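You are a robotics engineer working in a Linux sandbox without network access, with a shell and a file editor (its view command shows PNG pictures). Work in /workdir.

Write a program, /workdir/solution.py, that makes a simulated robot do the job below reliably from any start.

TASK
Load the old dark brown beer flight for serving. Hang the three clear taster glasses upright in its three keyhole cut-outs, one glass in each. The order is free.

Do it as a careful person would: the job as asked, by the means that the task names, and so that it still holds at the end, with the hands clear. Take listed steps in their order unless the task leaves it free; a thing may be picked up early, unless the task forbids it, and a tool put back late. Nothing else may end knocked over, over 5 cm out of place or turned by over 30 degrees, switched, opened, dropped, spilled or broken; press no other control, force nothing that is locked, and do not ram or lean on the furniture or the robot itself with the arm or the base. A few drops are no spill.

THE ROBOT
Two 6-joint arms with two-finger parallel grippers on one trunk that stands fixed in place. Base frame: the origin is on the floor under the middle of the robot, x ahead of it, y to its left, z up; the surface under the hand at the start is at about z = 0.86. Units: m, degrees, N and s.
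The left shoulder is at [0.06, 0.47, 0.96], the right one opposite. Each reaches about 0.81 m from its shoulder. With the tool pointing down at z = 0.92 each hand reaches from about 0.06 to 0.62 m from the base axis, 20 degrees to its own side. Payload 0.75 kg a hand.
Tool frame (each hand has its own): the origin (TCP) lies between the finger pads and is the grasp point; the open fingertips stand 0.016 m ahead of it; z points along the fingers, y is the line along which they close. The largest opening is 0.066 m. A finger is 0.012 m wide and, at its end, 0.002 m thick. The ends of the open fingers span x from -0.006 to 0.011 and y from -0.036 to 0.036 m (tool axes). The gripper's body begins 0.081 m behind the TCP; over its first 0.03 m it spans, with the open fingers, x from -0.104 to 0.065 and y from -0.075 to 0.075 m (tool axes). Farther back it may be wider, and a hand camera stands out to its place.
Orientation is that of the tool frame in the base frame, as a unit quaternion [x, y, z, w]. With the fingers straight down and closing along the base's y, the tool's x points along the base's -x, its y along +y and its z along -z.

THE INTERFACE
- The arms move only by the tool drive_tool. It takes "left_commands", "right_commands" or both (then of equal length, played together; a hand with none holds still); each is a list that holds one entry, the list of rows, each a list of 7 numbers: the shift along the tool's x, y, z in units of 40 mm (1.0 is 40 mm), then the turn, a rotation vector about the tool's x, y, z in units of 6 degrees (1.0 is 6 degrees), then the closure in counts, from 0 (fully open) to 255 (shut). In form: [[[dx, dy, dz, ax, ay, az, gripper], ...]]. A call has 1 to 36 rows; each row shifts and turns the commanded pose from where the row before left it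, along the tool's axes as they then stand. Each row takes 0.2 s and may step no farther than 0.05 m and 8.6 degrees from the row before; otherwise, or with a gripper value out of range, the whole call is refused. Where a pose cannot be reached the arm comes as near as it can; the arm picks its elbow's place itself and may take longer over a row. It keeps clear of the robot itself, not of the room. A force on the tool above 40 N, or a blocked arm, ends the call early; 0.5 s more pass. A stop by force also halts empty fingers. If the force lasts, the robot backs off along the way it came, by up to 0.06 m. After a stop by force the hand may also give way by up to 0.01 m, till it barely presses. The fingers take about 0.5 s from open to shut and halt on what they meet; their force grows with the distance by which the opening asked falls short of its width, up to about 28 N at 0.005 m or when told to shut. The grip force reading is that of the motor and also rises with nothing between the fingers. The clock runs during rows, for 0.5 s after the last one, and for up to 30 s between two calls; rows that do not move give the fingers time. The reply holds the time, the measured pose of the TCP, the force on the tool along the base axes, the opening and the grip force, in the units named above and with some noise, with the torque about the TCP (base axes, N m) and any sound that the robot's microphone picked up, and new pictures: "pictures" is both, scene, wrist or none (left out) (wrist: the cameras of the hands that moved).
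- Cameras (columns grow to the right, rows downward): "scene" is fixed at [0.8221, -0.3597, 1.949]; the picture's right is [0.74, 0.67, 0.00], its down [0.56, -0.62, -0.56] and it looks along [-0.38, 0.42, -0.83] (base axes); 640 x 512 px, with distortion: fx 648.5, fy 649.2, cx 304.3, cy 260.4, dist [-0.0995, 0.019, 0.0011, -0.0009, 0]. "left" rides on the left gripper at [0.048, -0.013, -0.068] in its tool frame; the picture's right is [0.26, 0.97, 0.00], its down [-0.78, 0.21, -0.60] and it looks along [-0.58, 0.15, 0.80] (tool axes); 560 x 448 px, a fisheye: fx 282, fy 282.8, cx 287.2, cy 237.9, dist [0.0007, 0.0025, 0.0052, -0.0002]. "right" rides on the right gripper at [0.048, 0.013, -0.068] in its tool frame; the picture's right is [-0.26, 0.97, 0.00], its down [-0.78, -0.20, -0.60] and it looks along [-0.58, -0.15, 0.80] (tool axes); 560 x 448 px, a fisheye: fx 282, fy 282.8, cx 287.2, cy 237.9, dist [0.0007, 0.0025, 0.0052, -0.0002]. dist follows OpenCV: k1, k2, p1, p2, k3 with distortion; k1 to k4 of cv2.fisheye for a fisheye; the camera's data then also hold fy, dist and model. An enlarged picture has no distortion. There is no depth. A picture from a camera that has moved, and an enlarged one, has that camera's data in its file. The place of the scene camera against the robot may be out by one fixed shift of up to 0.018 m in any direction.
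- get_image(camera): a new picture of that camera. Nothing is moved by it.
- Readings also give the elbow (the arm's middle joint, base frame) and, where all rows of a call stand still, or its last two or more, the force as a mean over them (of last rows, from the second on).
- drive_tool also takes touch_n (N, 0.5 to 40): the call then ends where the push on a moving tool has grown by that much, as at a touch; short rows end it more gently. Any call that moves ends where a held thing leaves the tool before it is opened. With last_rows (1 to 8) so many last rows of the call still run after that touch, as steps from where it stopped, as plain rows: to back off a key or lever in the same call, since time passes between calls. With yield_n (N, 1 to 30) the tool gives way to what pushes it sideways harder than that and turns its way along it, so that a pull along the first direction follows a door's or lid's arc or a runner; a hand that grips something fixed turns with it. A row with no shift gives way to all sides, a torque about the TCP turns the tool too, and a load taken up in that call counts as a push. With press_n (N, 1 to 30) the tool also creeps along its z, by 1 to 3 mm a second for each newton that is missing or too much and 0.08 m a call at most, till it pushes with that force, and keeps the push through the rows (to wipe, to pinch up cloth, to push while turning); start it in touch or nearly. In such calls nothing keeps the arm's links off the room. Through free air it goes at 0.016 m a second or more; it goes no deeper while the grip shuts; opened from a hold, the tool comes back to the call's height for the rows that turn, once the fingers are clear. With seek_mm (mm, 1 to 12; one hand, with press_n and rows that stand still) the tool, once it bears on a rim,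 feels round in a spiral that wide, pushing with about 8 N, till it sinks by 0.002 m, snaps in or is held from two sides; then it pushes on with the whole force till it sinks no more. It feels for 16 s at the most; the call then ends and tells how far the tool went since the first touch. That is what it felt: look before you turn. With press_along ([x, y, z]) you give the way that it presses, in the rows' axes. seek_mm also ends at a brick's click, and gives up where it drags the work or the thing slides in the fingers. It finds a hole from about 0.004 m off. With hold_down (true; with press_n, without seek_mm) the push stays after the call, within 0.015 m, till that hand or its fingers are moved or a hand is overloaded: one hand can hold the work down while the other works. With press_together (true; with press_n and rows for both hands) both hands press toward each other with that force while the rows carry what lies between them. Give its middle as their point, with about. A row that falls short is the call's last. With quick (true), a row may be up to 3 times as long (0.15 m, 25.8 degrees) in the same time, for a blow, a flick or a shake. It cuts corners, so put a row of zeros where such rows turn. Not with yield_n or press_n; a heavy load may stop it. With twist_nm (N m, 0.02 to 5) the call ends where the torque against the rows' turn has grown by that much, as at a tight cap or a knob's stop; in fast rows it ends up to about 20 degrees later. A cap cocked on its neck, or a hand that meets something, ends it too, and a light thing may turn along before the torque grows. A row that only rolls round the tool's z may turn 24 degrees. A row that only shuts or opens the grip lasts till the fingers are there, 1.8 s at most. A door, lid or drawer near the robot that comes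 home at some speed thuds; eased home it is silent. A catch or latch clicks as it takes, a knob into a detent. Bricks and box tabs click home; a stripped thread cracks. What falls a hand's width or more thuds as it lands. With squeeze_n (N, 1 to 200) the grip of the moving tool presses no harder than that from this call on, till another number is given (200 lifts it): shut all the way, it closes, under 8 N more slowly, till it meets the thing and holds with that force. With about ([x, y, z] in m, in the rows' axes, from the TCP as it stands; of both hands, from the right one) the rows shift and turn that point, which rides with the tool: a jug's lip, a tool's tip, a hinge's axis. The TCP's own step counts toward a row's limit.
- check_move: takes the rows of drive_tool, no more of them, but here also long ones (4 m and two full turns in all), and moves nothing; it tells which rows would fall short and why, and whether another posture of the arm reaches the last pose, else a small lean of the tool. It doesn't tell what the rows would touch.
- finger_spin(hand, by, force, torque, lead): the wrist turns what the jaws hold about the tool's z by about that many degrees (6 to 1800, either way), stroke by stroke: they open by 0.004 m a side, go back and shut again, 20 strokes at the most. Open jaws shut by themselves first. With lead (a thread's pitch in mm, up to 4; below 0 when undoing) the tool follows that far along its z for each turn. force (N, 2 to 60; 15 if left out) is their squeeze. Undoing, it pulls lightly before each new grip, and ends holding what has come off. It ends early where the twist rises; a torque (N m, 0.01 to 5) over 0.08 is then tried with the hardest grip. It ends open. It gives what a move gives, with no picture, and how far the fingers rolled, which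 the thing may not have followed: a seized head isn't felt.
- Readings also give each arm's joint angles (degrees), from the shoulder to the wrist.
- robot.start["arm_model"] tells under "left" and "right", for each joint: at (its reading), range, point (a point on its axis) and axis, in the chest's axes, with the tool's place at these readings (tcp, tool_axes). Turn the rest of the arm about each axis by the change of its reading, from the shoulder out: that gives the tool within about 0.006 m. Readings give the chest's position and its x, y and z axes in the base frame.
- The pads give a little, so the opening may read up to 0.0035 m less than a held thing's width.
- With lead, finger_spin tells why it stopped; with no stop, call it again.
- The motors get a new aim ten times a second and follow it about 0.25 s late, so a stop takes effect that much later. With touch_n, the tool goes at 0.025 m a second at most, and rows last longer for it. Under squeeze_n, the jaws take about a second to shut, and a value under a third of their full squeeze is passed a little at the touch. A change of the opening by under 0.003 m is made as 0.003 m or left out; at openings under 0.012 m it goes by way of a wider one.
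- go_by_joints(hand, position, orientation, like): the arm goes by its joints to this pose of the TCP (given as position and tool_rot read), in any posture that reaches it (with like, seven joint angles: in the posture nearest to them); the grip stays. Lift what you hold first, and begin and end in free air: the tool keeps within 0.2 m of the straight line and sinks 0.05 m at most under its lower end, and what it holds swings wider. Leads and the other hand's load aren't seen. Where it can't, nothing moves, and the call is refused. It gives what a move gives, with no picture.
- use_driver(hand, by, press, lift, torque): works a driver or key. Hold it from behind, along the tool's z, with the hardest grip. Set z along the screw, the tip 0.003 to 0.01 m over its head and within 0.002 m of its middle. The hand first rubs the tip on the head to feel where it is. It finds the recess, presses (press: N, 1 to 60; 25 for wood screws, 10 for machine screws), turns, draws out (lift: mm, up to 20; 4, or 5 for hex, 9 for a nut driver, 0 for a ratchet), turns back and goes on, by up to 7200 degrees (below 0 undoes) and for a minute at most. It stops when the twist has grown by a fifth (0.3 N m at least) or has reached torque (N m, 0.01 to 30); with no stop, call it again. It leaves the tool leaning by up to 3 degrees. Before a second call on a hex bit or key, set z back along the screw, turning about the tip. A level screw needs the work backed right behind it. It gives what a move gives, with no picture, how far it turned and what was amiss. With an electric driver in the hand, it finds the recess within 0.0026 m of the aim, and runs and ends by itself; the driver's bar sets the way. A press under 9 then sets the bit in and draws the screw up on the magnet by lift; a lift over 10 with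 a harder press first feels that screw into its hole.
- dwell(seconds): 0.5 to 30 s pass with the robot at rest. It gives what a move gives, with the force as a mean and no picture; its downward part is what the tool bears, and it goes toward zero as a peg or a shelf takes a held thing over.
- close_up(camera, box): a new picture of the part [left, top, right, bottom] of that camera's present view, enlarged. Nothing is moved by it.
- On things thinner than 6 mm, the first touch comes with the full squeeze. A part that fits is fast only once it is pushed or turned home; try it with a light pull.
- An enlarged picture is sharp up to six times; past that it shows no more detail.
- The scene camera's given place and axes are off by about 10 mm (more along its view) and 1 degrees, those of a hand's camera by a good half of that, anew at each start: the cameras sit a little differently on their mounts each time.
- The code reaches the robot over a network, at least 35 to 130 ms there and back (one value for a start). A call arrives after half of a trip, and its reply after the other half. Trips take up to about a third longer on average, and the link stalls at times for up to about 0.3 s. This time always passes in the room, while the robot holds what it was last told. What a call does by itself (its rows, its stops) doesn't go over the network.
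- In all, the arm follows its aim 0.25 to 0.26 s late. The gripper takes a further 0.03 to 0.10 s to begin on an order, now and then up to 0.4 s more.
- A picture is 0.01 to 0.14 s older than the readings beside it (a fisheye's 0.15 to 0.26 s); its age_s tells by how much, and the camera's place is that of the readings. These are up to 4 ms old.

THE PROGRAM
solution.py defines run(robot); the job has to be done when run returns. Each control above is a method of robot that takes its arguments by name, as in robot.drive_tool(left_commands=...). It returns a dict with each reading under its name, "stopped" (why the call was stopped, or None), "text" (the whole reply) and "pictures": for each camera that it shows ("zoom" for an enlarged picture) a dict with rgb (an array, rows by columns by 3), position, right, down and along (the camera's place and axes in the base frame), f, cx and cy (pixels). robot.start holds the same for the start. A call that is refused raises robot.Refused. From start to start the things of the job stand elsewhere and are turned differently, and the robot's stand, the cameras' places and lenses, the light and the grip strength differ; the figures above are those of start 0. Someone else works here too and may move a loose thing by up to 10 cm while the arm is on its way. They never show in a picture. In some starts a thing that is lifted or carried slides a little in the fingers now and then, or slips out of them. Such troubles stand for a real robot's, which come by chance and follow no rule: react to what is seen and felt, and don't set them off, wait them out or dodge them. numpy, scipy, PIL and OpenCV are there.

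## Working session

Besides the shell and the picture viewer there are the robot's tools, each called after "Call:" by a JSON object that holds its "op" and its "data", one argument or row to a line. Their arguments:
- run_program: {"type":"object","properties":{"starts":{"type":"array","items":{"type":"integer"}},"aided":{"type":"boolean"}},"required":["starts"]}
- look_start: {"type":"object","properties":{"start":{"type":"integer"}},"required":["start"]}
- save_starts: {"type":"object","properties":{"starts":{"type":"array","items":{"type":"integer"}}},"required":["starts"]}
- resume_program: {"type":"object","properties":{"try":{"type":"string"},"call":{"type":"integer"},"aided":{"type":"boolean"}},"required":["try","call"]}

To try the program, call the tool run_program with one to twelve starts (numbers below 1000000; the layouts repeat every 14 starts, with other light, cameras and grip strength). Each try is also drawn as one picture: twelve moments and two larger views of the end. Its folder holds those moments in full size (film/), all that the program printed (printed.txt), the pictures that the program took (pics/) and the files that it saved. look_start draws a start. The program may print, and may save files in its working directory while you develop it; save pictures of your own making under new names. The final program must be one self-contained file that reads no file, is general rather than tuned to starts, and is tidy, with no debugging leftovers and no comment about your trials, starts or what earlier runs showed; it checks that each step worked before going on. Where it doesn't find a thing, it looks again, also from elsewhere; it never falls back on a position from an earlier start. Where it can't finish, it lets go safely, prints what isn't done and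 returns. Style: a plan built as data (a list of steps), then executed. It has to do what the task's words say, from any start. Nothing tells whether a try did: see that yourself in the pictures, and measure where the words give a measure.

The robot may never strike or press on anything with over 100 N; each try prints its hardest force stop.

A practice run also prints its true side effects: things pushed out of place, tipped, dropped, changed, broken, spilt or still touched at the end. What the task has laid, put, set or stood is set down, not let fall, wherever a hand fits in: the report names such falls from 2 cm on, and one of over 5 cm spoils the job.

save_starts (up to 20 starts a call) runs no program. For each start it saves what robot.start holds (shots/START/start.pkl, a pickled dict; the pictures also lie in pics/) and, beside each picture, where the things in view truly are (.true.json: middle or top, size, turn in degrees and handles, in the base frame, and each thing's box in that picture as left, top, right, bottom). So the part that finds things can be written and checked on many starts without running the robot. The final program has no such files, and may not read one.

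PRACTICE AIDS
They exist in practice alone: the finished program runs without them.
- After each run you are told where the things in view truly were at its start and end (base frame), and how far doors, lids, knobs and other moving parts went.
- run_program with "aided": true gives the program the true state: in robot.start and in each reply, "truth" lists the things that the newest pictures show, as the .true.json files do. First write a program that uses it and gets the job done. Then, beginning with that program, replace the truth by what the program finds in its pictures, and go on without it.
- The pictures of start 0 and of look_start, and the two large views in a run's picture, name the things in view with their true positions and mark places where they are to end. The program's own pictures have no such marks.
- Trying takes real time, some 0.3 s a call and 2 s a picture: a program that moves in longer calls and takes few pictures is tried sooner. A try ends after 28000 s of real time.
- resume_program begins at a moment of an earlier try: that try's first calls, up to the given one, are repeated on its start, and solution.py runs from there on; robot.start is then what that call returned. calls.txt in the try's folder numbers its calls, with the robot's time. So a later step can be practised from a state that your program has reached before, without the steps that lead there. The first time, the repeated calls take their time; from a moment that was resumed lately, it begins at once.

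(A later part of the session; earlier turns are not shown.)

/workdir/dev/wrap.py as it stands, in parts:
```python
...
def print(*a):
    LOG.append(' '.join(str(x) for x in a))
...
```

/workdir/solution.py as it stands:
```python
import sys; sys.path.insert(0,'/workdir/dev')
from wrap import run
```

```bash
cd /workdir && sed -n 300,625p dev/main.py
```

```text
    def pose(self):
        state = self.job.state
        return np.array(state[self.side + '_position']), self.twist @ Rot.from_quat(state[self.side + '_tool_rot']).as_matrix()

    def glass(self):
        """Foot and axis of the held glass."""
        p, R = self.pose()
        return p + R @ self.load[0], R @ self.load[1]

    def view(self):
        picture = self.job.robot.get_image(camera=self.side)['pictures'][self.side]
        p, R = self.pose()
        view = View(picture, self.twist.T @ R @ self.mount)
        view.swivel(self.twist, p)
        return view

    def correct(self, view, fit, rotation):
        """Put this much of how a thing seems turned down to the hand's reading. Returns the fit without it."""
        p = self.pose()[0]
        self.twist = rotation @ self.twist
        view.swivel(rotation, p)
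        return Fit(fit.score, p + rotation @ (fit.p - p), rotation @ fit.R)

    def bearing(self, p):
        return azimuth(p - self.shoulder)

    def wrist(self, pose):
        return pose[0] - self.hand * pose[1][..., 2] @ self.twist - self.shoulder

    def joints(self, pose):
        """Bearing and rise of the upper arm, bend of the elbow and the three wrist angles."""
        w = self.wrist(pose)
        bend = np.arccos(np.clip((norm(w) ** 2 - self.upper ** 2 - self.fore ** 2) / (2 * self.upper * self.fore), -1, 1))
        rise = (np.arctan2(w[..., 2], norm(w[..., :2]))
                + np.arctan2(self.fore * np.sin(bend), self.upper + self.fore * np.cos(bend)))
        M = np.swapaxes(tool_axes(azimuth(w), bend - rise), -1, -2) @ self.twist.T @ pose[1]
        return np.stack([azimuth(w), rise, bend, azimuth(M[..., 2]), np.arccos(np.clip(M[..., 2, 2], -1, 1)),
                         np.arctan2(M[..., 2, 1], -M[..., 2, 0])], -1)

    def place(self, q):
        """The pose that is read at these joint angles."""
        fore = tool_axes(q[0], q[2] - q[1])
        R = fore @ Rot.from_euler('ZYZ', q[3:]).as_matrix()
        elbow = self.shoulder + self.upper * tool_axes(q[0], -q[1])[:, 2]
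        return elbow + self.fore * fore[:, 2] + self.hand * R[:, 2], R

    def lag(self, q):
        """How far each joint trails when it goes up and when it goes down."""
        lever = self.upper * np.cos(q[1]) + self.fore * np.cos(q[2] - q[1])
        load = 0.3 * (self.load is not None)
        return rad([[0.15, 5.2 * lever + load, 0.1, 0.3, 0.2, 0.2],
                    [-0.15, load - 0.1, -0.85, -0.3, -0.3, -0.2]]) + self.extra_lag

    def send(self, path, **options):
        """Command these joint angles, one a row. Returns whether the arm could take them all."""
        for part in (path[i:i + 36] for i in range(0, len(path), 36)):
            poses = [self.place(q) for q in [self.aim] + part]
            rows = [[*(p1 - p) @ R / 0.04, *Rot.from_matrix(R.T @ R1).as_rotvec(degrees=True) / 6, self.closure]
                    for (p, R), (p1, R1) in zip(poses, poses[1:])]
            reply = self.job.command('drive_tool', **{self.side + '_commands': [np.array(rows).tolist()]}, **options)
            self.aim = None if reply['stopped'] or 'out of reach' in reply['text'] else part[-1]
            if reply['stopped']:
                raise Setback(f"the {self.side} arm was stopped: {reply['stopped']}")
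            if self.aim is None:
                return False
        return True

    def leap(self, pose):
        """Go by the joints. This also tells what the commanded pose is."""
        self.job.command('go_by_joints', hand=self.side, position=pose[0].tolist(),
                         orientation=Rot.from_matrix(self.twist.T @ pose[1]).as_quat().tolist(),
                         like=self.job.state[self.side + '_joint angles'])
        self.aim = self.joints(pose)

    def follow(self, path, step, learn):
        """Drive through the joint angles, in rows no longer than step. In free air, learn from the miss."""
        if self.aim is None:
            self.leap(self.pose())
        here = self.joints(self.pose())
        lag, way, rows = self.aim - here, np.zeros(6), []
        for a, b in zip([here] + path, path):
            (p, R), (p1, R1) = self.place(a), self.place(b)
            count = max(norm(p1 - p) / step, Rot.from_matrix(R.T @ R1).magnitude() / 0.09, abs(b - a).max() / 0.14)
            moving = abs(b - a) > rad(0.03)
            way = np.where(moving, np.sign(b - a), way)
            before, lag = lag, np.where(moving, np.where(b > a, *self.lag(b)), lag)
            if abs(lag - before).max() > rad(0.4):
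                rows.append(a + before + 0.85 * (lag - before))
            rows += list(np.linspace(a, b, int(count) + 2)[1:] + lag)
        taken = self.send(rows + rows[-1:])
        if norm(self.pose()[0] - self.place(path[-1])[0]) > 0.025:
            self.aim = None
            raise Setback(f'the {self.side} arm fell short')
        if learn and taken:
            surprise = rows[-1] - self.joints(self.pose()) - self.lag(path[-1])
            went = np.array([way > 0, way < 0]) & (np.arange(6) < 3)
            self.extra_lag = np.clip(self.extra_lag + 0.7 * went * surprise, -rad(0.7), rad(0.7))

    def move(self, *goals, step=0.025, within=None, free=True):
        """Straight lines through the goals; then, if asked, settle to within so much of the last."""
        path, (p, R) = [], self.pose()
        for p1, R1 in goals:
            if norm(self.wrist((p1, R1))) > REACH + 0.006:
                raise Setback(f'the {self.side} arm cannot reach that far')
            start, end = turn(-self.bearing(p) * UP) @ R, turn(-self.bearing(p1) * UP) @ R1
            spin = Rot.from_matrix(start.T @ end).as_rotvec()
            for t in np.linspace(0, 1, int(max(1.1 * norm(p1 - p) / step, norm(spin) / 0.07)) + 2)[1:]:
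                point = p + t * (p1 - p)
                path.append(self.joints((point, turn(self.bearing(point) * UP) @ start @ turn(t * spin))))
            p, R = p1, R1
        self.follow(path, step, free)
        for _ in range(5 if within else 0):
            q, miss = self.joints(self.pose()), p - self.pose()[0]
            if norm(miss * (1, 1, 0.5)) < within:
                break
            slope = np.array([self.place(q + 1e-4 * e)[0] - self.place(q)[0] for e in np.eye(6)[:3]]) / 1e-4
            change = np.linalg.solve(slope.T, miss)
            change[abs(change) * norm(slope * (1, 1, 0.5)) < 0.55 * within] = 0
            self.follow([q + np.r_[change, 0, 0, 0]], step, free)

    def carry_to(self, goal):
        """A long move at height. Where the wrist would pass its singularity, the hand dips over it."""
        here = self.pose()
        if self.joints(here)[3] * self.joints(goal)[3] < 0:
            middle = (here[0] + goal[0]) / 2
            self.move(stance(middle, self.bearing(middle), rad(50)))
        self.move(goal)

    def jaws(self, closure):
        if self.aim is None:
            self.leap(self.pose())
        self.closure = closure
        self.send([self.aim] * 4, squeeze_n=SQUEEZE)
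        return self.job.state[self.side + '_width']

    def facing(self, point, heading, pitch, back, z=None):
        """A stance, pitched less where the arm would not reach it otherwise."""
        poses = [stance(point, heading, pitch - flatter, back, z) for flatter in rad(np.arange(0, 40, 2))]
        return next((pose for pose in poses if norm(self.wrist(pose)) < REACH), poses[0])

    def post(self, distance, inward, pitch, heading=None):
        """A pose high over the bench, given from the shoulder."""
        bearing = self.inward * rad(inward)
        return stance(self.shoulder + distance * ring(bearing), bearing if heading is None else heading,
                      rad(pitch), z=BENCH + 0.24)

    def travel(self, goal):
        """To or from the rest, close past the shoulder."""
        self.move(self.post(0.27, 10, 70), goal, step=0.035)

    def park(self):
        """Rest out to the side, where the arm hides nothing from the scene camera."""
        rest = self.post(0.27, -80, 70)
        if norm(self.pose()[0] - rest[0]) > 0.03:
            self.travel(rest)


# ---------------------------------------------------------------------------------- planning

class Planner:
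    """Chooses arms, order, headings and pitch so that the hand reaches and touches nothing else."""
    SWINGS = rad(np.arange(-87, 88, 6))
    PITCHES = (30, 25, 20, 15)
    # The hand as balls in the tool frame: centre and radius.
    BALLS = np.array([(x, s * y, z, r) for s in (1, -1) for x, y, z, r in (
        (4, 35, 11, 5), (3, 37, -8, 7), (8, 41, -28, 9), (15, 45, -55, 11), (18, 60, -96, 17),
        (18, 30, -96, 17), (46, 12, -85, 22), (0, 0, -130, 40), (0, 0, -180, 40))]) / 1000

    def __init__(self, job):
        self.job = job
        self.glasses = [tuple(p) for p in job.standing]
        self.holes = [i for i in range(3) if i not in job.filled]
        self.access = functools.cache(self.access)

    def clearance(self, pose, feet, hung):
        """The least gap between the hand and the glasses or the board. A hung glass has the fingers just over that."""
        balls = pose[0][:, None] + self.BALLS[:, :3] @ pose[1].transpose(0, 2, 1)
        gaps = [np.stack([norm(balls[..., :2] - foot[:2]) - GLASS.RADIUS, balls[..., 2] - foot[2] - GLASS.HEIGHT], -1)
                for foot in feet]
        x, y, z = np.moveaxis((balls - self.job.flight[0]) @ self.job.flight[1], -1, 0)
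        z = z - 0.004 + hung * (self.BALLS[:, 2] > -0.06)
        gaps.append(np.stack([np.maximum(FLIGHT.FRONT - x, x - FLIGHT.BACK), abs(y) - FLIGHT.HALF, z], -1))
        return np.min([norm(np.maximum(gap, 0)) - self.BALLS[:, 3] for gap in gaps], (0, 2))

    def access(self, arm, pitch, foot, feet):
        """Cost and heading of the best way to a glass at foot, with other glasses at feet."""
        foot, pitch, job = np.array(foot), rad(pitch), self.job
        heading = arm.bearing(foot) + self.SWINGS
        hung = foot[2] > BENCH + 0.02
        grip = foot + GRIP * UP
        if hung:
            low = [stance(grip, heading, pitch, back) for back in (0, 0.02, 0.04)]
            high = [stance(grip, heading, pitch, z=BOARD + GRIP + 0.012),
                    stance(grip - 0.12 * job.flight[1][:, 0], heading, pitch, z=CARRY)]
        else:
            gate = job.gate(foot, heading)
            low = [stance(grip, heading, pitch, t * gate) for t in np.linspace(0, 1, 5)]
            high = [stance(grip, heading, pitch, gate, z) for z in (BENCH + 0.15, CARRY)]
        clear = np.min([self.clearance(pose, np.array(feet), hung) for pose in low], 0)
        stretch = np.array([norm(arm.wrist(pose)) for pose in low + high])
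        q = np.degrees([arm.joints(pose) for pose in low + high])
        crook = q[..., 4].min(0)
        wanted, square = (0.02, 0.3) if hung else (0.04, np.clip(job.depth(foot) / 0.1 + 0.8, 0, 1.5))
        cost = ((4 * np.maximum(1 - clear / wanted, 0)) ** 2 + (np.maximum(stretch.max(0) - 0.57, 0) / 0.007) ** 2
                + (np.maximum(22 - crook, 0) / 4) ** 2 + (self.SWINGS / rad(25)) ** 2 + 0.3 * (self.SWINGS * arm.inward > 0)
                + square * ((heading - azimuth(job.flight[1][:, 0])) / rad(12)) ** 2)
        for failed in job.failures:
            if failed.arm is arm and norm(failed.place - foot) < 0.03:
                cost += 3 + 4 * np.exp(-((heading - failed.heading) / rad(12)) ** 2)
        able = ((clear > 0.002) & (stretch.max(0) < REACH) & (stretch.min(0) > 0.15) & (crook > 11)
                & (q[..., 4].max(0) < 100) & (abs(q[..., [3, 5]]).max((0, 2)) < 160) & (np.ptp(q[..., 3], axis=0) < 170))
        cost = np.where(able, cost, np.inf)
        return cost.min(), heading[cost.argmin()]

    def transfer(self, source, target, feet, hole=None):
        """The cheapest way for one arm to take a glass to a keyhole or to a place on the bench."""
        options = []
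        for arm, pitch in itertools.product(self.job.arms, self.PITCHES):
            (first, take), (second, give) = (self.access(arm, pitch, foot, feet) for foot in (source, target))
            end = Step('stand', arm, np.array(target)) if hole is None else Step('hang', arm, hole)
            options.append((first + second + (30 - pitch) / 3,
                            [Step('fetch', arm, np.array(source), take, rad(pitch)),
                             end._replace(heading=give, pitch=rad(pitch)), Step('park', arm)]))
        return min(options, key=lambda option: option[0])

    def free_spots(self, feet):
        p, R = self.job.flight
        spots = [p + R @ (x, y, BENCH - BOARD) for x in (-0.15, -0.2) for y in np.arange(-0.24, 0.19, 0.06)]
        return [tuple(spot) for spot in spots if all(norm(spot - foot) > 0.11 for foot in feet)]

    def deliver(self, glass, hole, feet):
        """One glass into one keyhole: at one go, or else by way of a free spot on the bench."""
        seat = tuple(self.job.seat(hole))
        options = [self.transfer(glass, seat, feet, hole)]
        for spot in self.free_spots(feet) if options[0][0] > 25 else []:
            (first, bring), (second, hang) = self.transfer(glass, spot, feet), self.transfer(spot, seat, feet, hole)
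            options.append((first + second + 25, bring + hang))
        return min(options, key=lambda option: option[0])

    def plan(self):
        """The steps for as many glasses as can be hung."""
        for count in range(min(len(self.glasses), len(self.holes)), 0, -1):
            options = []
            for glasses, holes in itertools.product(*(itertools.permutations(x, count) for x in (self.glasses, self.holes))):
                feet = set(self.glasses) | {tuple(self.job.seat(hole)) for hole in self.job.filled}
                total, steps = 0, []
                for glass, hole in zip(glasses, holes):
                    feet.remove(glass)
                    cost, more = self.deliver(glass, hole, tuple(sorted(feet)))
                    total, steps = total + cost, steps + [Step('confirm')] + more
                    feet.add(tuple(self.job.seat(hole)))
                options.append((total, steps[1:]))
            total, steps = min(options, key=lambda option: option[0])
            if total < np.inf:
                return steps
        raise Setback('no glass was found that an arm can bring to a free keyhole')


# --------------------------------------------------------------------------------------- job

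class Job:
    def __init__(self, robot):
        self.robot, self.state = robot, robot.start
        self.arms = [Arm(self, side) for side in ('left', 'right')]
        self.scene_shift = None     # true less given place of the scene camera
        self.flight = None
        self.standing = []          # feet of the glasses on the bench
        self.filled = set()
        self.failures = []          # steps that went wrong, to be done another way next time

    def command(self, control, **arguments):
        try:
            self.state = getattr(self.robot, control)(**arguments)
        except self.robot.Refused as refusal:
            raise Setback(f'{control} was refused: {refusal}')
        return self.state

    def seat(self, hole, flight=None, z=SEAT):
        p, R = flight or self.flight
        return p + R @ (0, FLIGHT.HOLES[hole], z)

    def depth(self, p):
        """How far a point lies behind the flight's front edge."""
        return (p - self.flight[0]) @ self.flight[1][:, 0] - FLIGHT.FRONT

    def gate(self, foot, heading):
        """How far before a glass the hand comes down. Among the things at the back it stays low."""
        slope = np.maximum(ring(heading) @ self.flight[1][:, 0], 0.5)
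        return np.maximum(0.075, (self.depth(foot) + 0.14) / slope)

    def note_flight(self, fit):
        self.flight = np.r_[fit.p[:2], BOARD], turn(azimuth(fit.R[:, 0]) * UP)

    # Looking

    def scene(self, round_point=None, view=None):
        """A scene picture, or a close-up round a point of the given one."""
        shift = np.zeros(3) if self.scene_shift is None else self.scene_shift
        if round_point is None:
            return View(self.robot.get_image(camera='scene')['pictures']['scene'], shift)
        half = np.array([1.25, 1]) * 0.09 * view.picture['f'] / norm(round_point - view.eye)
        middle = np.clip(view.pixels(round_point), half, view.size - half)
        box = np.r_[middle - half, middle + half].round().astype(int).tolist()
        return View(self.robot.close_up(camera='scene', box=box)['pictures']['zoom'], shift)

    def views(self):
        """The scene picture first, then pictures from the hands at other places."""
        yield self.scene()
        for arm in self.arms:
            for post in ((0.34, 30, 70), (0.42, 65, 70)):
                arm.travel(arm.post(*post, heading=0.0))
                view = arm.view()
                if self.flight:
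                    with contextlib.suppress(Setback):
                        self.see_flight(arm, view, self.flight, 0.015, 0.25)
                arm.park()
                yield view

    def find_flight(self, view):
        fits = [view.fit(FLIGHT, p, R, view.doubt(p, 0.01, 0.7, 0.006, 4), (4, 3, 2), (1,))
                for p, R in view.scan(FLIGHT, BOARD, 0.012, rad(np.arange(-40, 41, 10)), 3)]
        best = max(fits, key=lambda fit: fit.score)
        return best if best.score > 0.5 else None

    def find_glasses(self, view, found):
        """Add the standing glasses of this view to those already found."""
```

```bash
cd /workdir && cp solution.py dev/stub.py && cp dev/main.py dev/main_v5.py && cp dev/main.py solution.py
```

```text
(no output)
```

Call:
{"op": "run_program", "data": {
  "starts": [1000,1001,1002],
  "aided": false
}}

```text
start 1000: the program ran to its end; ended at 339 s after 204 calls; force stops 0; side effects: none; picture: runs/014_start1000/film.png
truly, at the start (base frame, m): taster glass middle [0.353, 0.251, 0.913], turned 91.0 degrees; old beer flight first keyhole top [0.602, 0.14, 0.906], turned -90.0 degrees; taster glass middle [0.405, -0.016, 0.913], turned 45.0 degrees; old beer flight second keyhole top [0.602, 0.05, 0.906], turned -90.0 degrees; taster glass middle [0.425, -0.202, 0.913], turned -117.0 degrees; old beer flight third keyhole top [0.601, -0.04, 0.906], turned -90.0 degrees; work light button middle [0.51, 0.368, 1.153], slid to -0.0 (shut 0.0, open 0.002); small-headed carriage bolt middle [0.575, -0.083, 0.917], turned -90.0 degrees; grimy carriage bolt middle [0.577, 0.184, 0.917], turned -90.0 degrees; old beer flight middle [0.633, 0.05, 0.959], turned -90.0 degrees; top tool drawer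 middle [0.452, 0.019, 0.713], slid to 0.0 (shut 0.0, open 0.36)
truly, at the end (base frame, m): taster glass middle [0.601, 0.14, 0.963], turned 92.0 degrees; old beer flight first keyhole top [0.602, 0.14, 0.906], turned -90.0 degrees; taster glass middle [0.601, 0.05, 0.963], turned 62.0 degrees; old beer flight second keyhole top [0.601, 0.05, 0.906], turned -90.0 degrees; taster glass middle [0.6, -0.04, 0.963], turned -117.0 degrees; old beer flight third keyhole top [0.601, -0.04, 0.906], turned -90.0 degrees
truly, parts that move: work light button slides from 0 (shut) to 2 (open) mm: -0 at the start, -0 to -0 on the way, -0 at the end; top tool drawer slides from 0 (shut) to 360 (open) mm: 0 at the start, 0 to 0 on the way, 0 at the end; top supply drawer slides from 0 (shut) to 360 (open) mm: 0 at the start, 0 to 0 on the way, 0 at the end; middle tool drawer slides from 0 (shut) to 360 (open) mm: 0 at the start, 0 to 0 on the way, 0 at the end; first toolbox latch turns from 0 (shut) to 80 (open) degrees: -0 at the start, -0 to -0 on the way, -0 at the end; second toolbox latch turns from 0 (shut) to 80 (open) degrees: -0 at the start, -0 to -0 on the way, -0 at the end; toolbox handle turns from 0 (shut) to 90 (open) degrees: -0 at the start, -0 to -0 on the way, -0 at the end
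Done: a glass hangs in each of the three keyholes.

start 1001: the program ran to its end; ended at 367 s after 209 calls; force stops 0; side effects: none; picture: runs/014_start1001/film.png
truly, at the start (base frame, m): taster glass middle [0.44, 0.32, 0.913], turned 103.0 degrees; old beer flight first keyhole top [0.602, 0.19, 0.906], turned -90.0 degrees; taster glass middle [0.405, -0.122, 0.913], turned -68.0 degrees; old beer flight second keyhole top [0.602, 0.1, 0.906], turned -90.0 degrees; taster glass middle [0.526, -0.172, 0.913], turned -44.0 degrees; old beer flight third keyhole top [0.601, 0.01, 0.906], turned -90.0 degrees; grimy carriage bolt middle [0.577, 0.234, 0.917], turned -90.0 degrees; small-headed carriage bolt middle [0.575, -0.033, 0.917], turned -90.0 degrees; old beer flight middle [0.633, 0.1, 0.959], turned -90.0 degrees; top tool drawer middle [0.452, 0.069, 0.713], slid to 0.0 (shut 0.0, open 0.36); grimy carriage bolt middle [0.693, 0.233, 0.917], turned -90.0 degrees
truly, at the end (base frame, m): taster glass middle [0.601, 0.19, 0.963], turned -36.0 degrees; old beer flight first keyhole top [0.602, 0.19, 0.906], turned -90.0 degrees; taster glass middle [0.601, 0.1, 0.962], turned 96.0 degrees; old beer flight second keyhole top [0.601, 0.1, 0.906], turned -90.0 degrees; taster glass middle [0.601, 0.01, 0.963], turned -36.0 degrees; old beer flight third keyhole top [0.601, 0.01, 0.906], turned -90.0 degrees
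truly, parts that move: top tool drawer slides from 0 (shut) to 360 (open) mm: 0 at the start, 0 to 0 on the way, 0 at the end; top supply drawer slides from 0 (shut) to 360 (open) mm: 0 at the start, 0 to 0 on the way, 0 at the end; second toolbox latch turns from 0 (shut) to 80 (open) degrees: -0 at the start, -0 to -0 on the way, -0 at the end; work light button slides from 0 (shut) to 2 (open) mm: -0 at the start, -0 to -0 on the way, -0 at the end; first toolbox latch turns from 0 (shut) to 80 (open) degrees: -0 at the start, -0 to -0 on the way, -0 at the end; toolbox handle turns from 0 (shut) to 90 (open) degrees: -0 at the start, -0 to -0 on the way, -0 at the end; toolbox lid turns from 0 (shut) to 100 (open) degrees: -0 at the start, -0 to -0 on the way, -0 at the end
Looking again, because the glass is not where it was.
Done: a glass hangs in each of the three keyholes.

start 1002: the program ran to its end; ended at 486 s after 289 calls; force stops 0; side effects: none; picture: runs/014_start1002/film.png
truly, at the start (base frame, m): taster glass middle [0.364, 0.184, 0.913], turned -37.0 degrees; old beer flight first keyhole top [0.602, 0.19, 0.906], turned -90.0 degrees; taster glass middle [0.338, 0.076, 0.913], turned 121.0 degrees; old beer flight second keyhole top [0.602, 0.1, 0.906], turned -90.0 degrees; taster glass middle [0.382, -0.083, 0.913], turned 75.0 degrees; old beer flight third keyhole top [0.601, 0.01, 0.906], turned -90.0 degrees; grimy carriage bolt middle [0.577, 0.235, 0.917], turned -90.0 degrees; small-headed carriage bolt middle [0.575, -0.033, 0.917], turned -90.0 degrees; old beer flight middle [0.633, 0.1, 0.959], turned -90.0 degrees; top tool drawer middle [0.452, 0.069, 0.713], slid to 0.0 (shut 0.0, open 0.36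); grimy carriage bolt middle [0.693, 0.233, 0.917], turned -90.0 degrees; grimy carriage bolt middle [0.691, -0.025, 0.917], turned -90.0 degrees
truly, at the end (base frame, m): taster glass middle [0.6, 0.191, 0.963], turned 94.0 degrees; old beer flight first keyhole top [0.602, 0.191, 0.906], turned -90.0 degrees; taster glass middle [0.601, 0.101, 0.961], turned 4.0 degrees; old beer flight second keyhole top [0.601, 0.101, 0.906], turned -90.0 degrees; taster glass middle [0.6, 0.011, 0.962], turned 97.0 degrees; old beer flight third keyhole top [0.601, 0.011, 0.906], turned -90.0 degrees
truly, parts that move: top tool drawer slides from 0 (shut) to 360 (open) mm: 0 at the start, 0 to 0 on the way, 0 at the end; top supply drawer slides from 0 (shut) to 360 (open) mm: 0 at the start, 0 to 0 on the way, 0 at the end; first toolbox latch turns from 0 (shut) to 80 (open) degrees: -0 at the start, -0 to -0 on the way, -0 at the end; second toolbox latch turns from 0 (shut) to 80 (open) degrees: -0 at the start, -0 to -0 on the way, -0 at the end; toolbox handle turns from 0 (shut) to 90 (open) degrees: -0 at the start, -0 to -0 on the way, -0 at the end; toolbox lid turns from 0 (shut) to 100 (open) degrees: -0 at the start, -0 to -0 on the way, -0 at the end; work light button slides from 0 (shut) to 2 (open) mm: -0 at the start, -0 to -0 on the way, -0 at the end; middle tool drawer slides from 0 (shut) to 360 (open) mm: 0 at the start, 0 to 0 on the way, 0 at the end
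Looking again, because the left arm fell short.
Looking again, because the glass is not where it was.
Done: a glass hangs in each of the three keyholes.
```

View /workdir/runs/014_start1002/film.png

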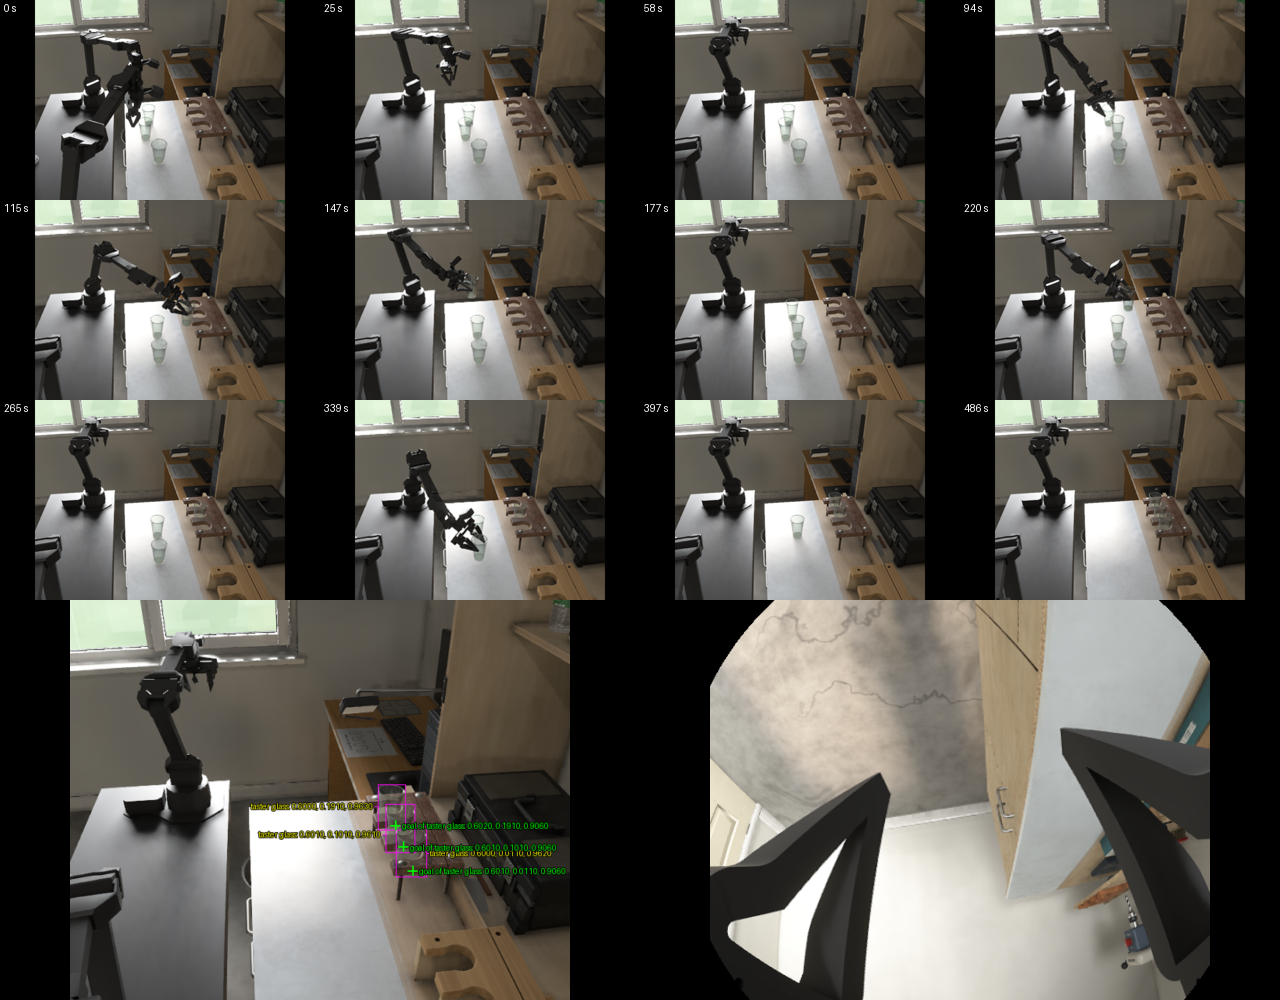

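```bash
cd /workdir && ls runs/014_start1002 runs/014_start1002/film && cat runs/014_start1002/calls.txt | cut -c1-170 | sed -n 1,140p
```

```text
runs/014_start1002:
calls.txt
film
film.png
pics
printed.txt
solution.py

runs/014_start1002/film:
00_0s.png
01_25s.png
02_58s.png
03_94s.png
04_115s.png
05_147s.png
06_177s.png
07_220s.png
08_265s.png
09_339s.png
10_397s.png
11_486s.png
1 1.5 s go_by_joints
2 7.7 s drive_tool
3 9.7 s go_by_joints
4 16.1 s drive_tool
5 16.1 s get_image
6 24.9 s drive_tool
7 26.7 s drive_tool
8 26.7 s get_image
9 27.0 s get_image
10 35.5 s drive_tool
11 37.7 s drive_tool
12 45.4 s drive_tool
13 47.2 s drive_tool
14 47.2 s get_image
15 47.5 s get_image
16 56.0 s drive_tool
17 58.2 s drive_tool
18 58.2 s get_image
19 59.2 s close_up
20 59.3 s close_up
21 59.4 s close_up
22 59.7 s close_up
23 59.8 s close_up
24 60.0 s close_up
25 68.3 s drive_tool
26 70.5 s drive_tool
27 70.6 s get_image
28 73.2 s drive_tool
29 73.2 s get_image
30 76.3 s drive_tool
31 76.3 s get_image
32 79.2 s drive_tool
33 79.2 s get_image
34 81.1 s drive_tool
35 81.1 s get_image
36 83.6 s drive_tool
37 84.5 s drive_tool
38 85.7 s drive_tool
39 85.7 s get_image
40 88.6 s drive_tool
41 88.6 s get_image
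42 90.3 s drive_tool
43 91.2 s drive_tool
44 91.3 s get_image
45 93.5 s drive_tool
46 93.6 s get_image
47 95.4 s drive_tool
48 95.5 s get_image
49 97.3 s drive_tool
50 97.3 s get_image
51 101.2 s drive_tool
52 101.2 s get_image
53 105.3 s drive_tool
54 108.0 s drive_tool
55 108.1 s get_image
56 108.6 s get_image
57 111.2 s drive_tool
58 111.3 s get_image
59 114.5 s drive_tool
60 114.6 s get_image
61 118.3 s drive_tool
62 120.1 s drive_tool
63 120.1 s get_image
64 123.2 s drive_tool
65 124.9 s drive_tool
66 127.2 s drive_tool
67 129.0 s drive_tool
68 130.8 s drive_tool
69 132.5 s drive_tool
70 132.6 s get_image
71 136.8 s drive_tool
72 136.9 s get_image
73 138.1 s go_by_joints
74 140.1 s drive_tool
75 143.4 s drive_tool
76 146.6 s drive_tool
77 146.7 s get_image
78 149.7 s drive_tool
79 149.8 s get_image
80 152.2 s drive_tool
81 152.3 s get_image
82 154.6 s drive_tool
83 157.0 s drive_tool
84 157.0 s get_image
85 160.7 s drive_tool
86 160.8 s get_image
87 165.2 s drive_tool
88 173.0 s drive_tool
89 176.7 s drive_tool
90 176.8 s get_image
91 177.8 s close_up
92 177.9 s close_up
93 178.1 s close_up
94 178.4 s close_up
95 178.5 s close_up
96 178.7 s close_up
97 186.8 s drive_tool
98 186.9 s get_image
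99 189.6 s drive_tool
100 189.7 s get_image
101 193.0 s drive_tool
102 193.0 s get_image
103 195.7 s drive_tool
104 195.7 s get_image
105 197.6 s drive_tool
106 197.6 s get_image
107 199.9 s drive_tool
108 201.0 s drive_tool
109 202.2 s drive_tool
110 202.2 s get_image
111 205.1 s drive_tool
112 205.1 s get_image
113 207.2 s drive_tool
114 207.2 s get_image
115 209.1 s drive_tool
116 209.2 s get_image
117 211.0 s drive_tool
118 211.1 s get_image
119 215.2 s drive_tool
120 215.3 s get_image
121 218.9 s drive_tool
122 219.0 s get_image
123 219.5 s get_image
124 221.8 s drive_tool
125 221.9 s get_image
126 225.1 s drive_tool
127 225.2 s get_image
128 229.0 s drive_tool
129 230.8 s drive_tool
130 231.8 s drive_tool
131 232.9 s drive_tool
132 234.1 s drive_tool
133 235.2 s drive_tool
134 236.2 s drive_tool
135 236.2 s get_image
136 239.1 s drive_tool
137 239.1 s get_image
138 242.1 s drive_tool
139 242.2 s get_image
140 245.1 s drive_tool
```

```bash
cd /workdir && ls runs/014_start1002/pics | head -60 | tr '\n' ' '; cat dev/montage.py
```

```text
000_left.json 000_left.png 000_right.json 000_right.png 000_scene.json 000_scene.png 007_scene.json 007_scene.png 011_left.json 011_left.png 012_left.json 012_left.png 019_right.json 019_right.png 020_right.json 020_right.png 024_scene.json 024_scene.png 025_zoom.json 025_zoom.png 026_zoom.json 026_zoom.png 027_zoom.json 027_zoom.png 028_zoom.json 028_zoom.png 029_zoom.json 029_zoom.png 030_zoom.json 030_zoom.png 034_left.json 034_left.png 036_left.json 036_left.png 039_left.json 039_left.png 041_left.json 041_left.png 043_left.json 043_left.png 048_left.json 048_left.png 051_left.json 051_left.png 054_left.json 054_left.png 056_left.json 056_left.png 059_left.json 059_left.png 061_left.json 061_left.png 064_left.json 064_left.png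 068_left.json 068_left.png 069_scene.json 069_scene.png 071_left.json 071_left.png import sys
from PIL import Image, ImageDraw
def montage(files, out, cols=3, scale=1.0, labels=None):
    ims=[Image.open(f).convert('RGB') if isinstance(f,str) else Image.fromarray(f) for f in files]
    w=max(i.width for i in ims); h=max(i.height for i in ims)
    rows=(len(ims)+cols-1)//cols
    W=Image.new('RGB',(w*cols,h*rows))
    for j,im in enumerate(ims):
        if labels is not None:
            ImageDraw.Draw(im).text((4,4),str(labels[j]),fill=(255,255,0))
        W.paste(im,((j%cols)*w,(j//cols)*h))
    if scale!=1: W=W.resize((int(W.width*scale),int(W.height*scale)),Image.LANCZOS)
    W.save(out)
if __name__=='__main__':
    fs=sys.argv[4:]
    montage(fs,sys.argv[1],int(sys.argv[2]),float(sys.argv[3]),[f.split('/')[-1] for f in fs])
```

```bash
cd /workdir && cd runs/014_start1002/pics && ls *left.png | sed -n 15,24p | tr '\n' ' '; python ../../../dev/montage.py /tmp/m.png 3 0.9 $(ls *left.png | sed -n 17,22p)
```

```text
064_left.png 068_left.png 071_left.png 074_left.png 077_left.png 086_left.png 088_left.png 095_left.png 097_left.png 099_left.png 
```

View /tmp/m.png

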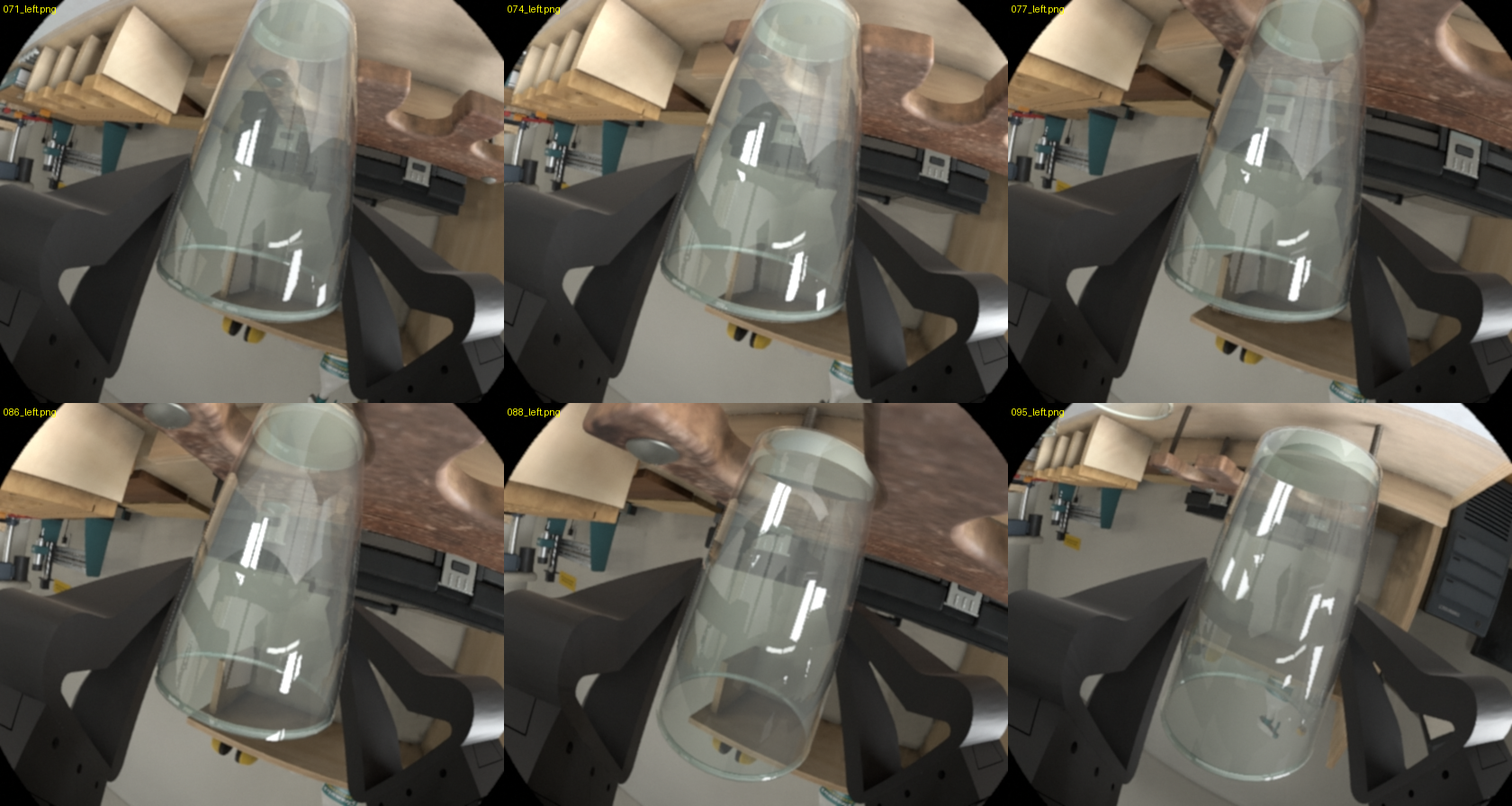

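```bash
cd /workdir && cp dev/stub.py solution.py && cat solution.py
```

```text
import sys; sys.path.insert(0,'/workdir/dev')
from wrap import run
```

Call:
{"op": "run_program", "data": {
  "starts": [1002],
  "aided": true
}}

```text
start 1002: the program ran to its end; ended at 391 s after 230 calls; force stops 0; side effects: none; picture: runs/015_start1002/film.png
truly, at the start (base frame, m): taster glass middle [0.364, 0.184, 0.913], turned -37.0 degrees; old beer flight first keyhole top [0.602, 0.19, 0.906], turned -90.0 degrees; taster glass middle [0.338, 0.076, 0.913], turned 121.0 degrees; old beer flight second keyhole top [0.602, 0.1, 0.906], turned -90.0 degrees; taster glass middle [0.382, -0.083, 0.913], turned 75.0 degrees; old beer flight third keyhole top [0.601, 0.01, 0.906], turned -90.0 degrees; grimy carriage bolt middle [0.577, 0.235, 0.917], turned -90.0 degrees; small-headed carriage bolt middle [0.575, -0.033, 0.917], turned -90.0 degrees; old beer flight middle [0.633, 0.1, 0.959], turned -90.0 degrees; top tool drawer middle [0.452, 0.069, 0.713], slid to 0.0 (shut 0.0, open 0.36); grimy carriage bolt middle [0.693, 0.233, 0.917], turned -90.0 degrees; grimy carriage bolt middle [0.691, -0.025, 0.917], turned -90.0 degrees
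truly, at the end (base frame, m): taster glass middle [0.599, 0.194, 0.963], turned 143.0 degrees; old beer flight first keyhole top [0.601, 0.194, 0.906], turned -91.0 degrees; taster glass middle [0.6, 0.103, 0.963], turned 141.0 degrees; old beer flight second keyhole top [0.6, 0.104, 0.906], turned -91.0 degrees; taster glass middle [0.598, 0.014, 0.961], turned 4.0 degrees; old beer flight third keyhole top [0.598, 0.014, 0.906], turned -91.0 degrees
truly, parts that move: top tool drawer slides from 0 (shut) to 360 (open) mm: 0 at the start, 0 to 0 on the way, 0 at the end; top supply drawer slides from 0 (shut) to 360 (open) mm: 0 at the start, 0 to 0 on the way, 0 at the end; first toolbox latch turns from 0 (shut) to 80 (open) degrees: -0 at the start, -0 to -0 on the way, -0 at the end; second toolbox latch turns from 0 (shut) to 80 (open) degrees: -0 at the start, -0 to -0 on the way, -0 at the end; toolbox handle turns from 0 (shut) to 90 (open) degrees: -0 at the start, -0 to -0 on the way, -0 at the end; toolbox lid turns from 0 (shut) to 100 (open) degrees: -0 at the start, -0 to -0 on the way, -0 at the end; work light button slides from 0 (shut) to 2 (open) mm: -0 at the start, -0 to -0 on the way, -0 at the end
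#163 Looking again, because the glass is not where it was.
#230 Done: a glass hangs in each of the three keyholes.
```

```bash
cd /workdir && cat > solution.py <<'EOF'
def run(robot):
    r=robot.get_image(camera='left')
    s=robot.get_image(camera='scene')
    print(robot.start['left_position'],robot.start['left_joint angles'],robot.start['left_ft_force'])
    for t in s['truth']:
        if 'glass' in t['name'] or t['name']=='old beer flight': print(t['name'],t['centre'],t.get('tilt'),t.get('yaw'))
EOF
cat runs/014_start1002/pics/077_left.json | head -c 900; echo; grep -n "STEP\|PLAN\|hang left\|fetch left" runs/015_start1002/log.txt | head -20
```

```text
{"position": [0.5257, 0.0418, 1.0456], "right": [0.3197, 0.9256, -0.2024], "down": [-0.019, 0.2198, 0.9753], "along": [0.9473, -0.308, 0.0878], "f": 282.0, "cx": 287.2, "cy": 237.9, "fy": 282.8, "dist": [0.0007, 0.0025, 0.0052, -0.0002], "model": "fisheye", "age_s": 0.23}
14:PLAN 0.6s [598. 123. 969.] shift [21.6 29.2  5.2] mounts [array([ 2.3, -0.8, -3.5]), array([-7.4, -4.1,  4.6])]
15:     fetch left [359. 191. 860.] -64 30
16:     hang left 2 -18 30
17:     fetch left [335.  97. 860.] -39 30
18:     hang left 1 -18 30
19:     fetch left [383. -63. 860.] -38 30
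20:     hang left 0 -11 30
21:STEP fetch left #24
39:STEP hang left #47
51:STEP lower left #64
69:STEP fetch left #89
89:STEP hang left #116
101:STEP lower left #129
119:STEP fetch left #152
136:PLAN 0.0s [597. 130. 969.] shift [21.6 29.2  5.2] mounts [array([ 2.3, -0.8, -3.5]), array([-7.4, -4.1,  4.6])]
137:     fetch left [383. -64. 860.] -80 30
138:     hang left 0 -10 30
139:STEP fetch left #171
159:STEP hang left #198
171:STEP lower left #209
```

Call:
{"op": "resume_program", "data": {
  "try": "014_start1002",
  "call": 64,
  "aided": true
}}

```text
start 1002: the program ran to its end; ended at 123 s after 2 calls; force stops 0; side effects: glass is still touched; picture: runs/016_start1002/film.png
truly, at the start (base frame, m): taster glass middle [0.364, 0.184, 0.913], turned -37.0 degrees; old beer flight first keyhole top [0.602, 0.19, 0.906], turned -90.0 degrees; taster glass middle [0.338, 0.076, 0.913], turned 121.0 degrees; old beer flight second keyhole top [0.602, 0.1, 0.906], turned -90.0 degrees; taster glass middle [0.382, -0.083, 0.913], turned 75.0 degrees; old beer flight third keyhole top [0.601, 0.01, 0.906], turned -90.0 degrees; grimy carriage bolt middle [0.577, 0.235, 0.917], turned -90.0 degrees; small-headed carriage bolt middle [0.575, -0.033, 0.917], turned -90.0 degrees; old beer flight middle [0.633, 0.1, 0.959], turned -90.0 degrees; top tool drawer middle [0.452, 0.069, 0.713], slid to 0.0 (shut 0.0, open 0.36); grimy carriage bolt middle [0.693, 0.233, 0.917], turned -90.0 degrees; grimy carriage bolt middle [0.691, -0.025, 0.917], turned -90.0 degrees
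truly, at the end (base frame, m): taster glass middle [0.601, 0.016, 1.012], turned -8.0 degrees; taster glass middle [0.396, 0.087, 0.913], turned 121.0 degrees; taster glass middle [0.382, -0.083, 0.913], turned 75.0 degrees; old beer flight third keyhole top [0.601, 0.01, 0.906], turned -90.0 degrees; old beer flight middle [0.633, 0.1, 0.959], turned -90.0 degrees; small-headed carriage bolt middle [0.575, -0.033, 0.917], turned -90.0 degrees; grimy carriage bolt middle [0.691, -0.025, 0.917], turned -90.0 degrees; second toolbox latch middle [0.806, -0.072, 0.958], turned to -0.0 degrees (shut 0.0, open 80.0); sandpaper strip middle [0.763, -0.041, 0.86], its own corners [[0.757, 0.019, 0.86], [0.73, -0.092, 0.86], [0.769, -0.102, 0.861], [0.796, 0.01, 0.86]], 100% lying open; grimy carriage bolt middle [0.577, 0.235, 0.917], turned -90.0 degrees; thin walnut strip middle [0.793, -0.005, 0.863], turned -91.0 degrees; first toolbox latch middle [0.806, 0.162, 0.958], turned to -0.0 degrees (shut 0.0, open 80.0); grimy carriage bolt middle [0.693, 0.233, 0.917], turned -90.0 degrees; toolbox handle middle [0.902, 0.045, 1.021], turned to -0.0 degrees (shut 0.0, open 90.0); toolbox lid middle [0.914, 0.045, 0.988], turned to -0.0 degrees (shut 0.0, open 100.0); toolbox middle [0.926, 0.045, 0.909], turned -90.0 degrees
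truly, parts that move: top tool drawer slides from 0 (shut) to 360 (open) mm: 0 at the start, 0 to 0 on the way, 0 at the end; top supply drawer slides from 0 (shut) to 360 (open) mm: 0 at the start, 0 to 0 on the way, 0 at the end; first toolbox latch turns from 0 (shut) to 80 (open) degrees: -0 at the start, -0 to -0 on the way, -0 at the end; second toolbox latch turns from 0 (shut) to 80 (open) degrees: -0 at the start, -0 to -0 on the way, -0 at the end; toolbox handle turns from 0 (shut) to 90 (open) degrees: -0 at the start, -0 to -0 on the way, -0 at the end; toolbox lid turns from 0 (shut) to 100 (open) degrees: -0 at the start, -0 to -0 on the way, -0 at the end
[0.6064, 0.014, 1.0349] [44.0, 41.0, 0.0, 52.6, -32.0, 29.3, 35.3] [13.9, -17.8, 16.0]
taster glass [0.601, 0.016, 1.012] 2 -8.0
taster glass [0.396, 0.087, 0.913] 0 121.0
taster glass [0.382, -0.083, 0.913] 0 75.0
old beer flight [0.633, 0.1, 0.959] 0 -90.0
```

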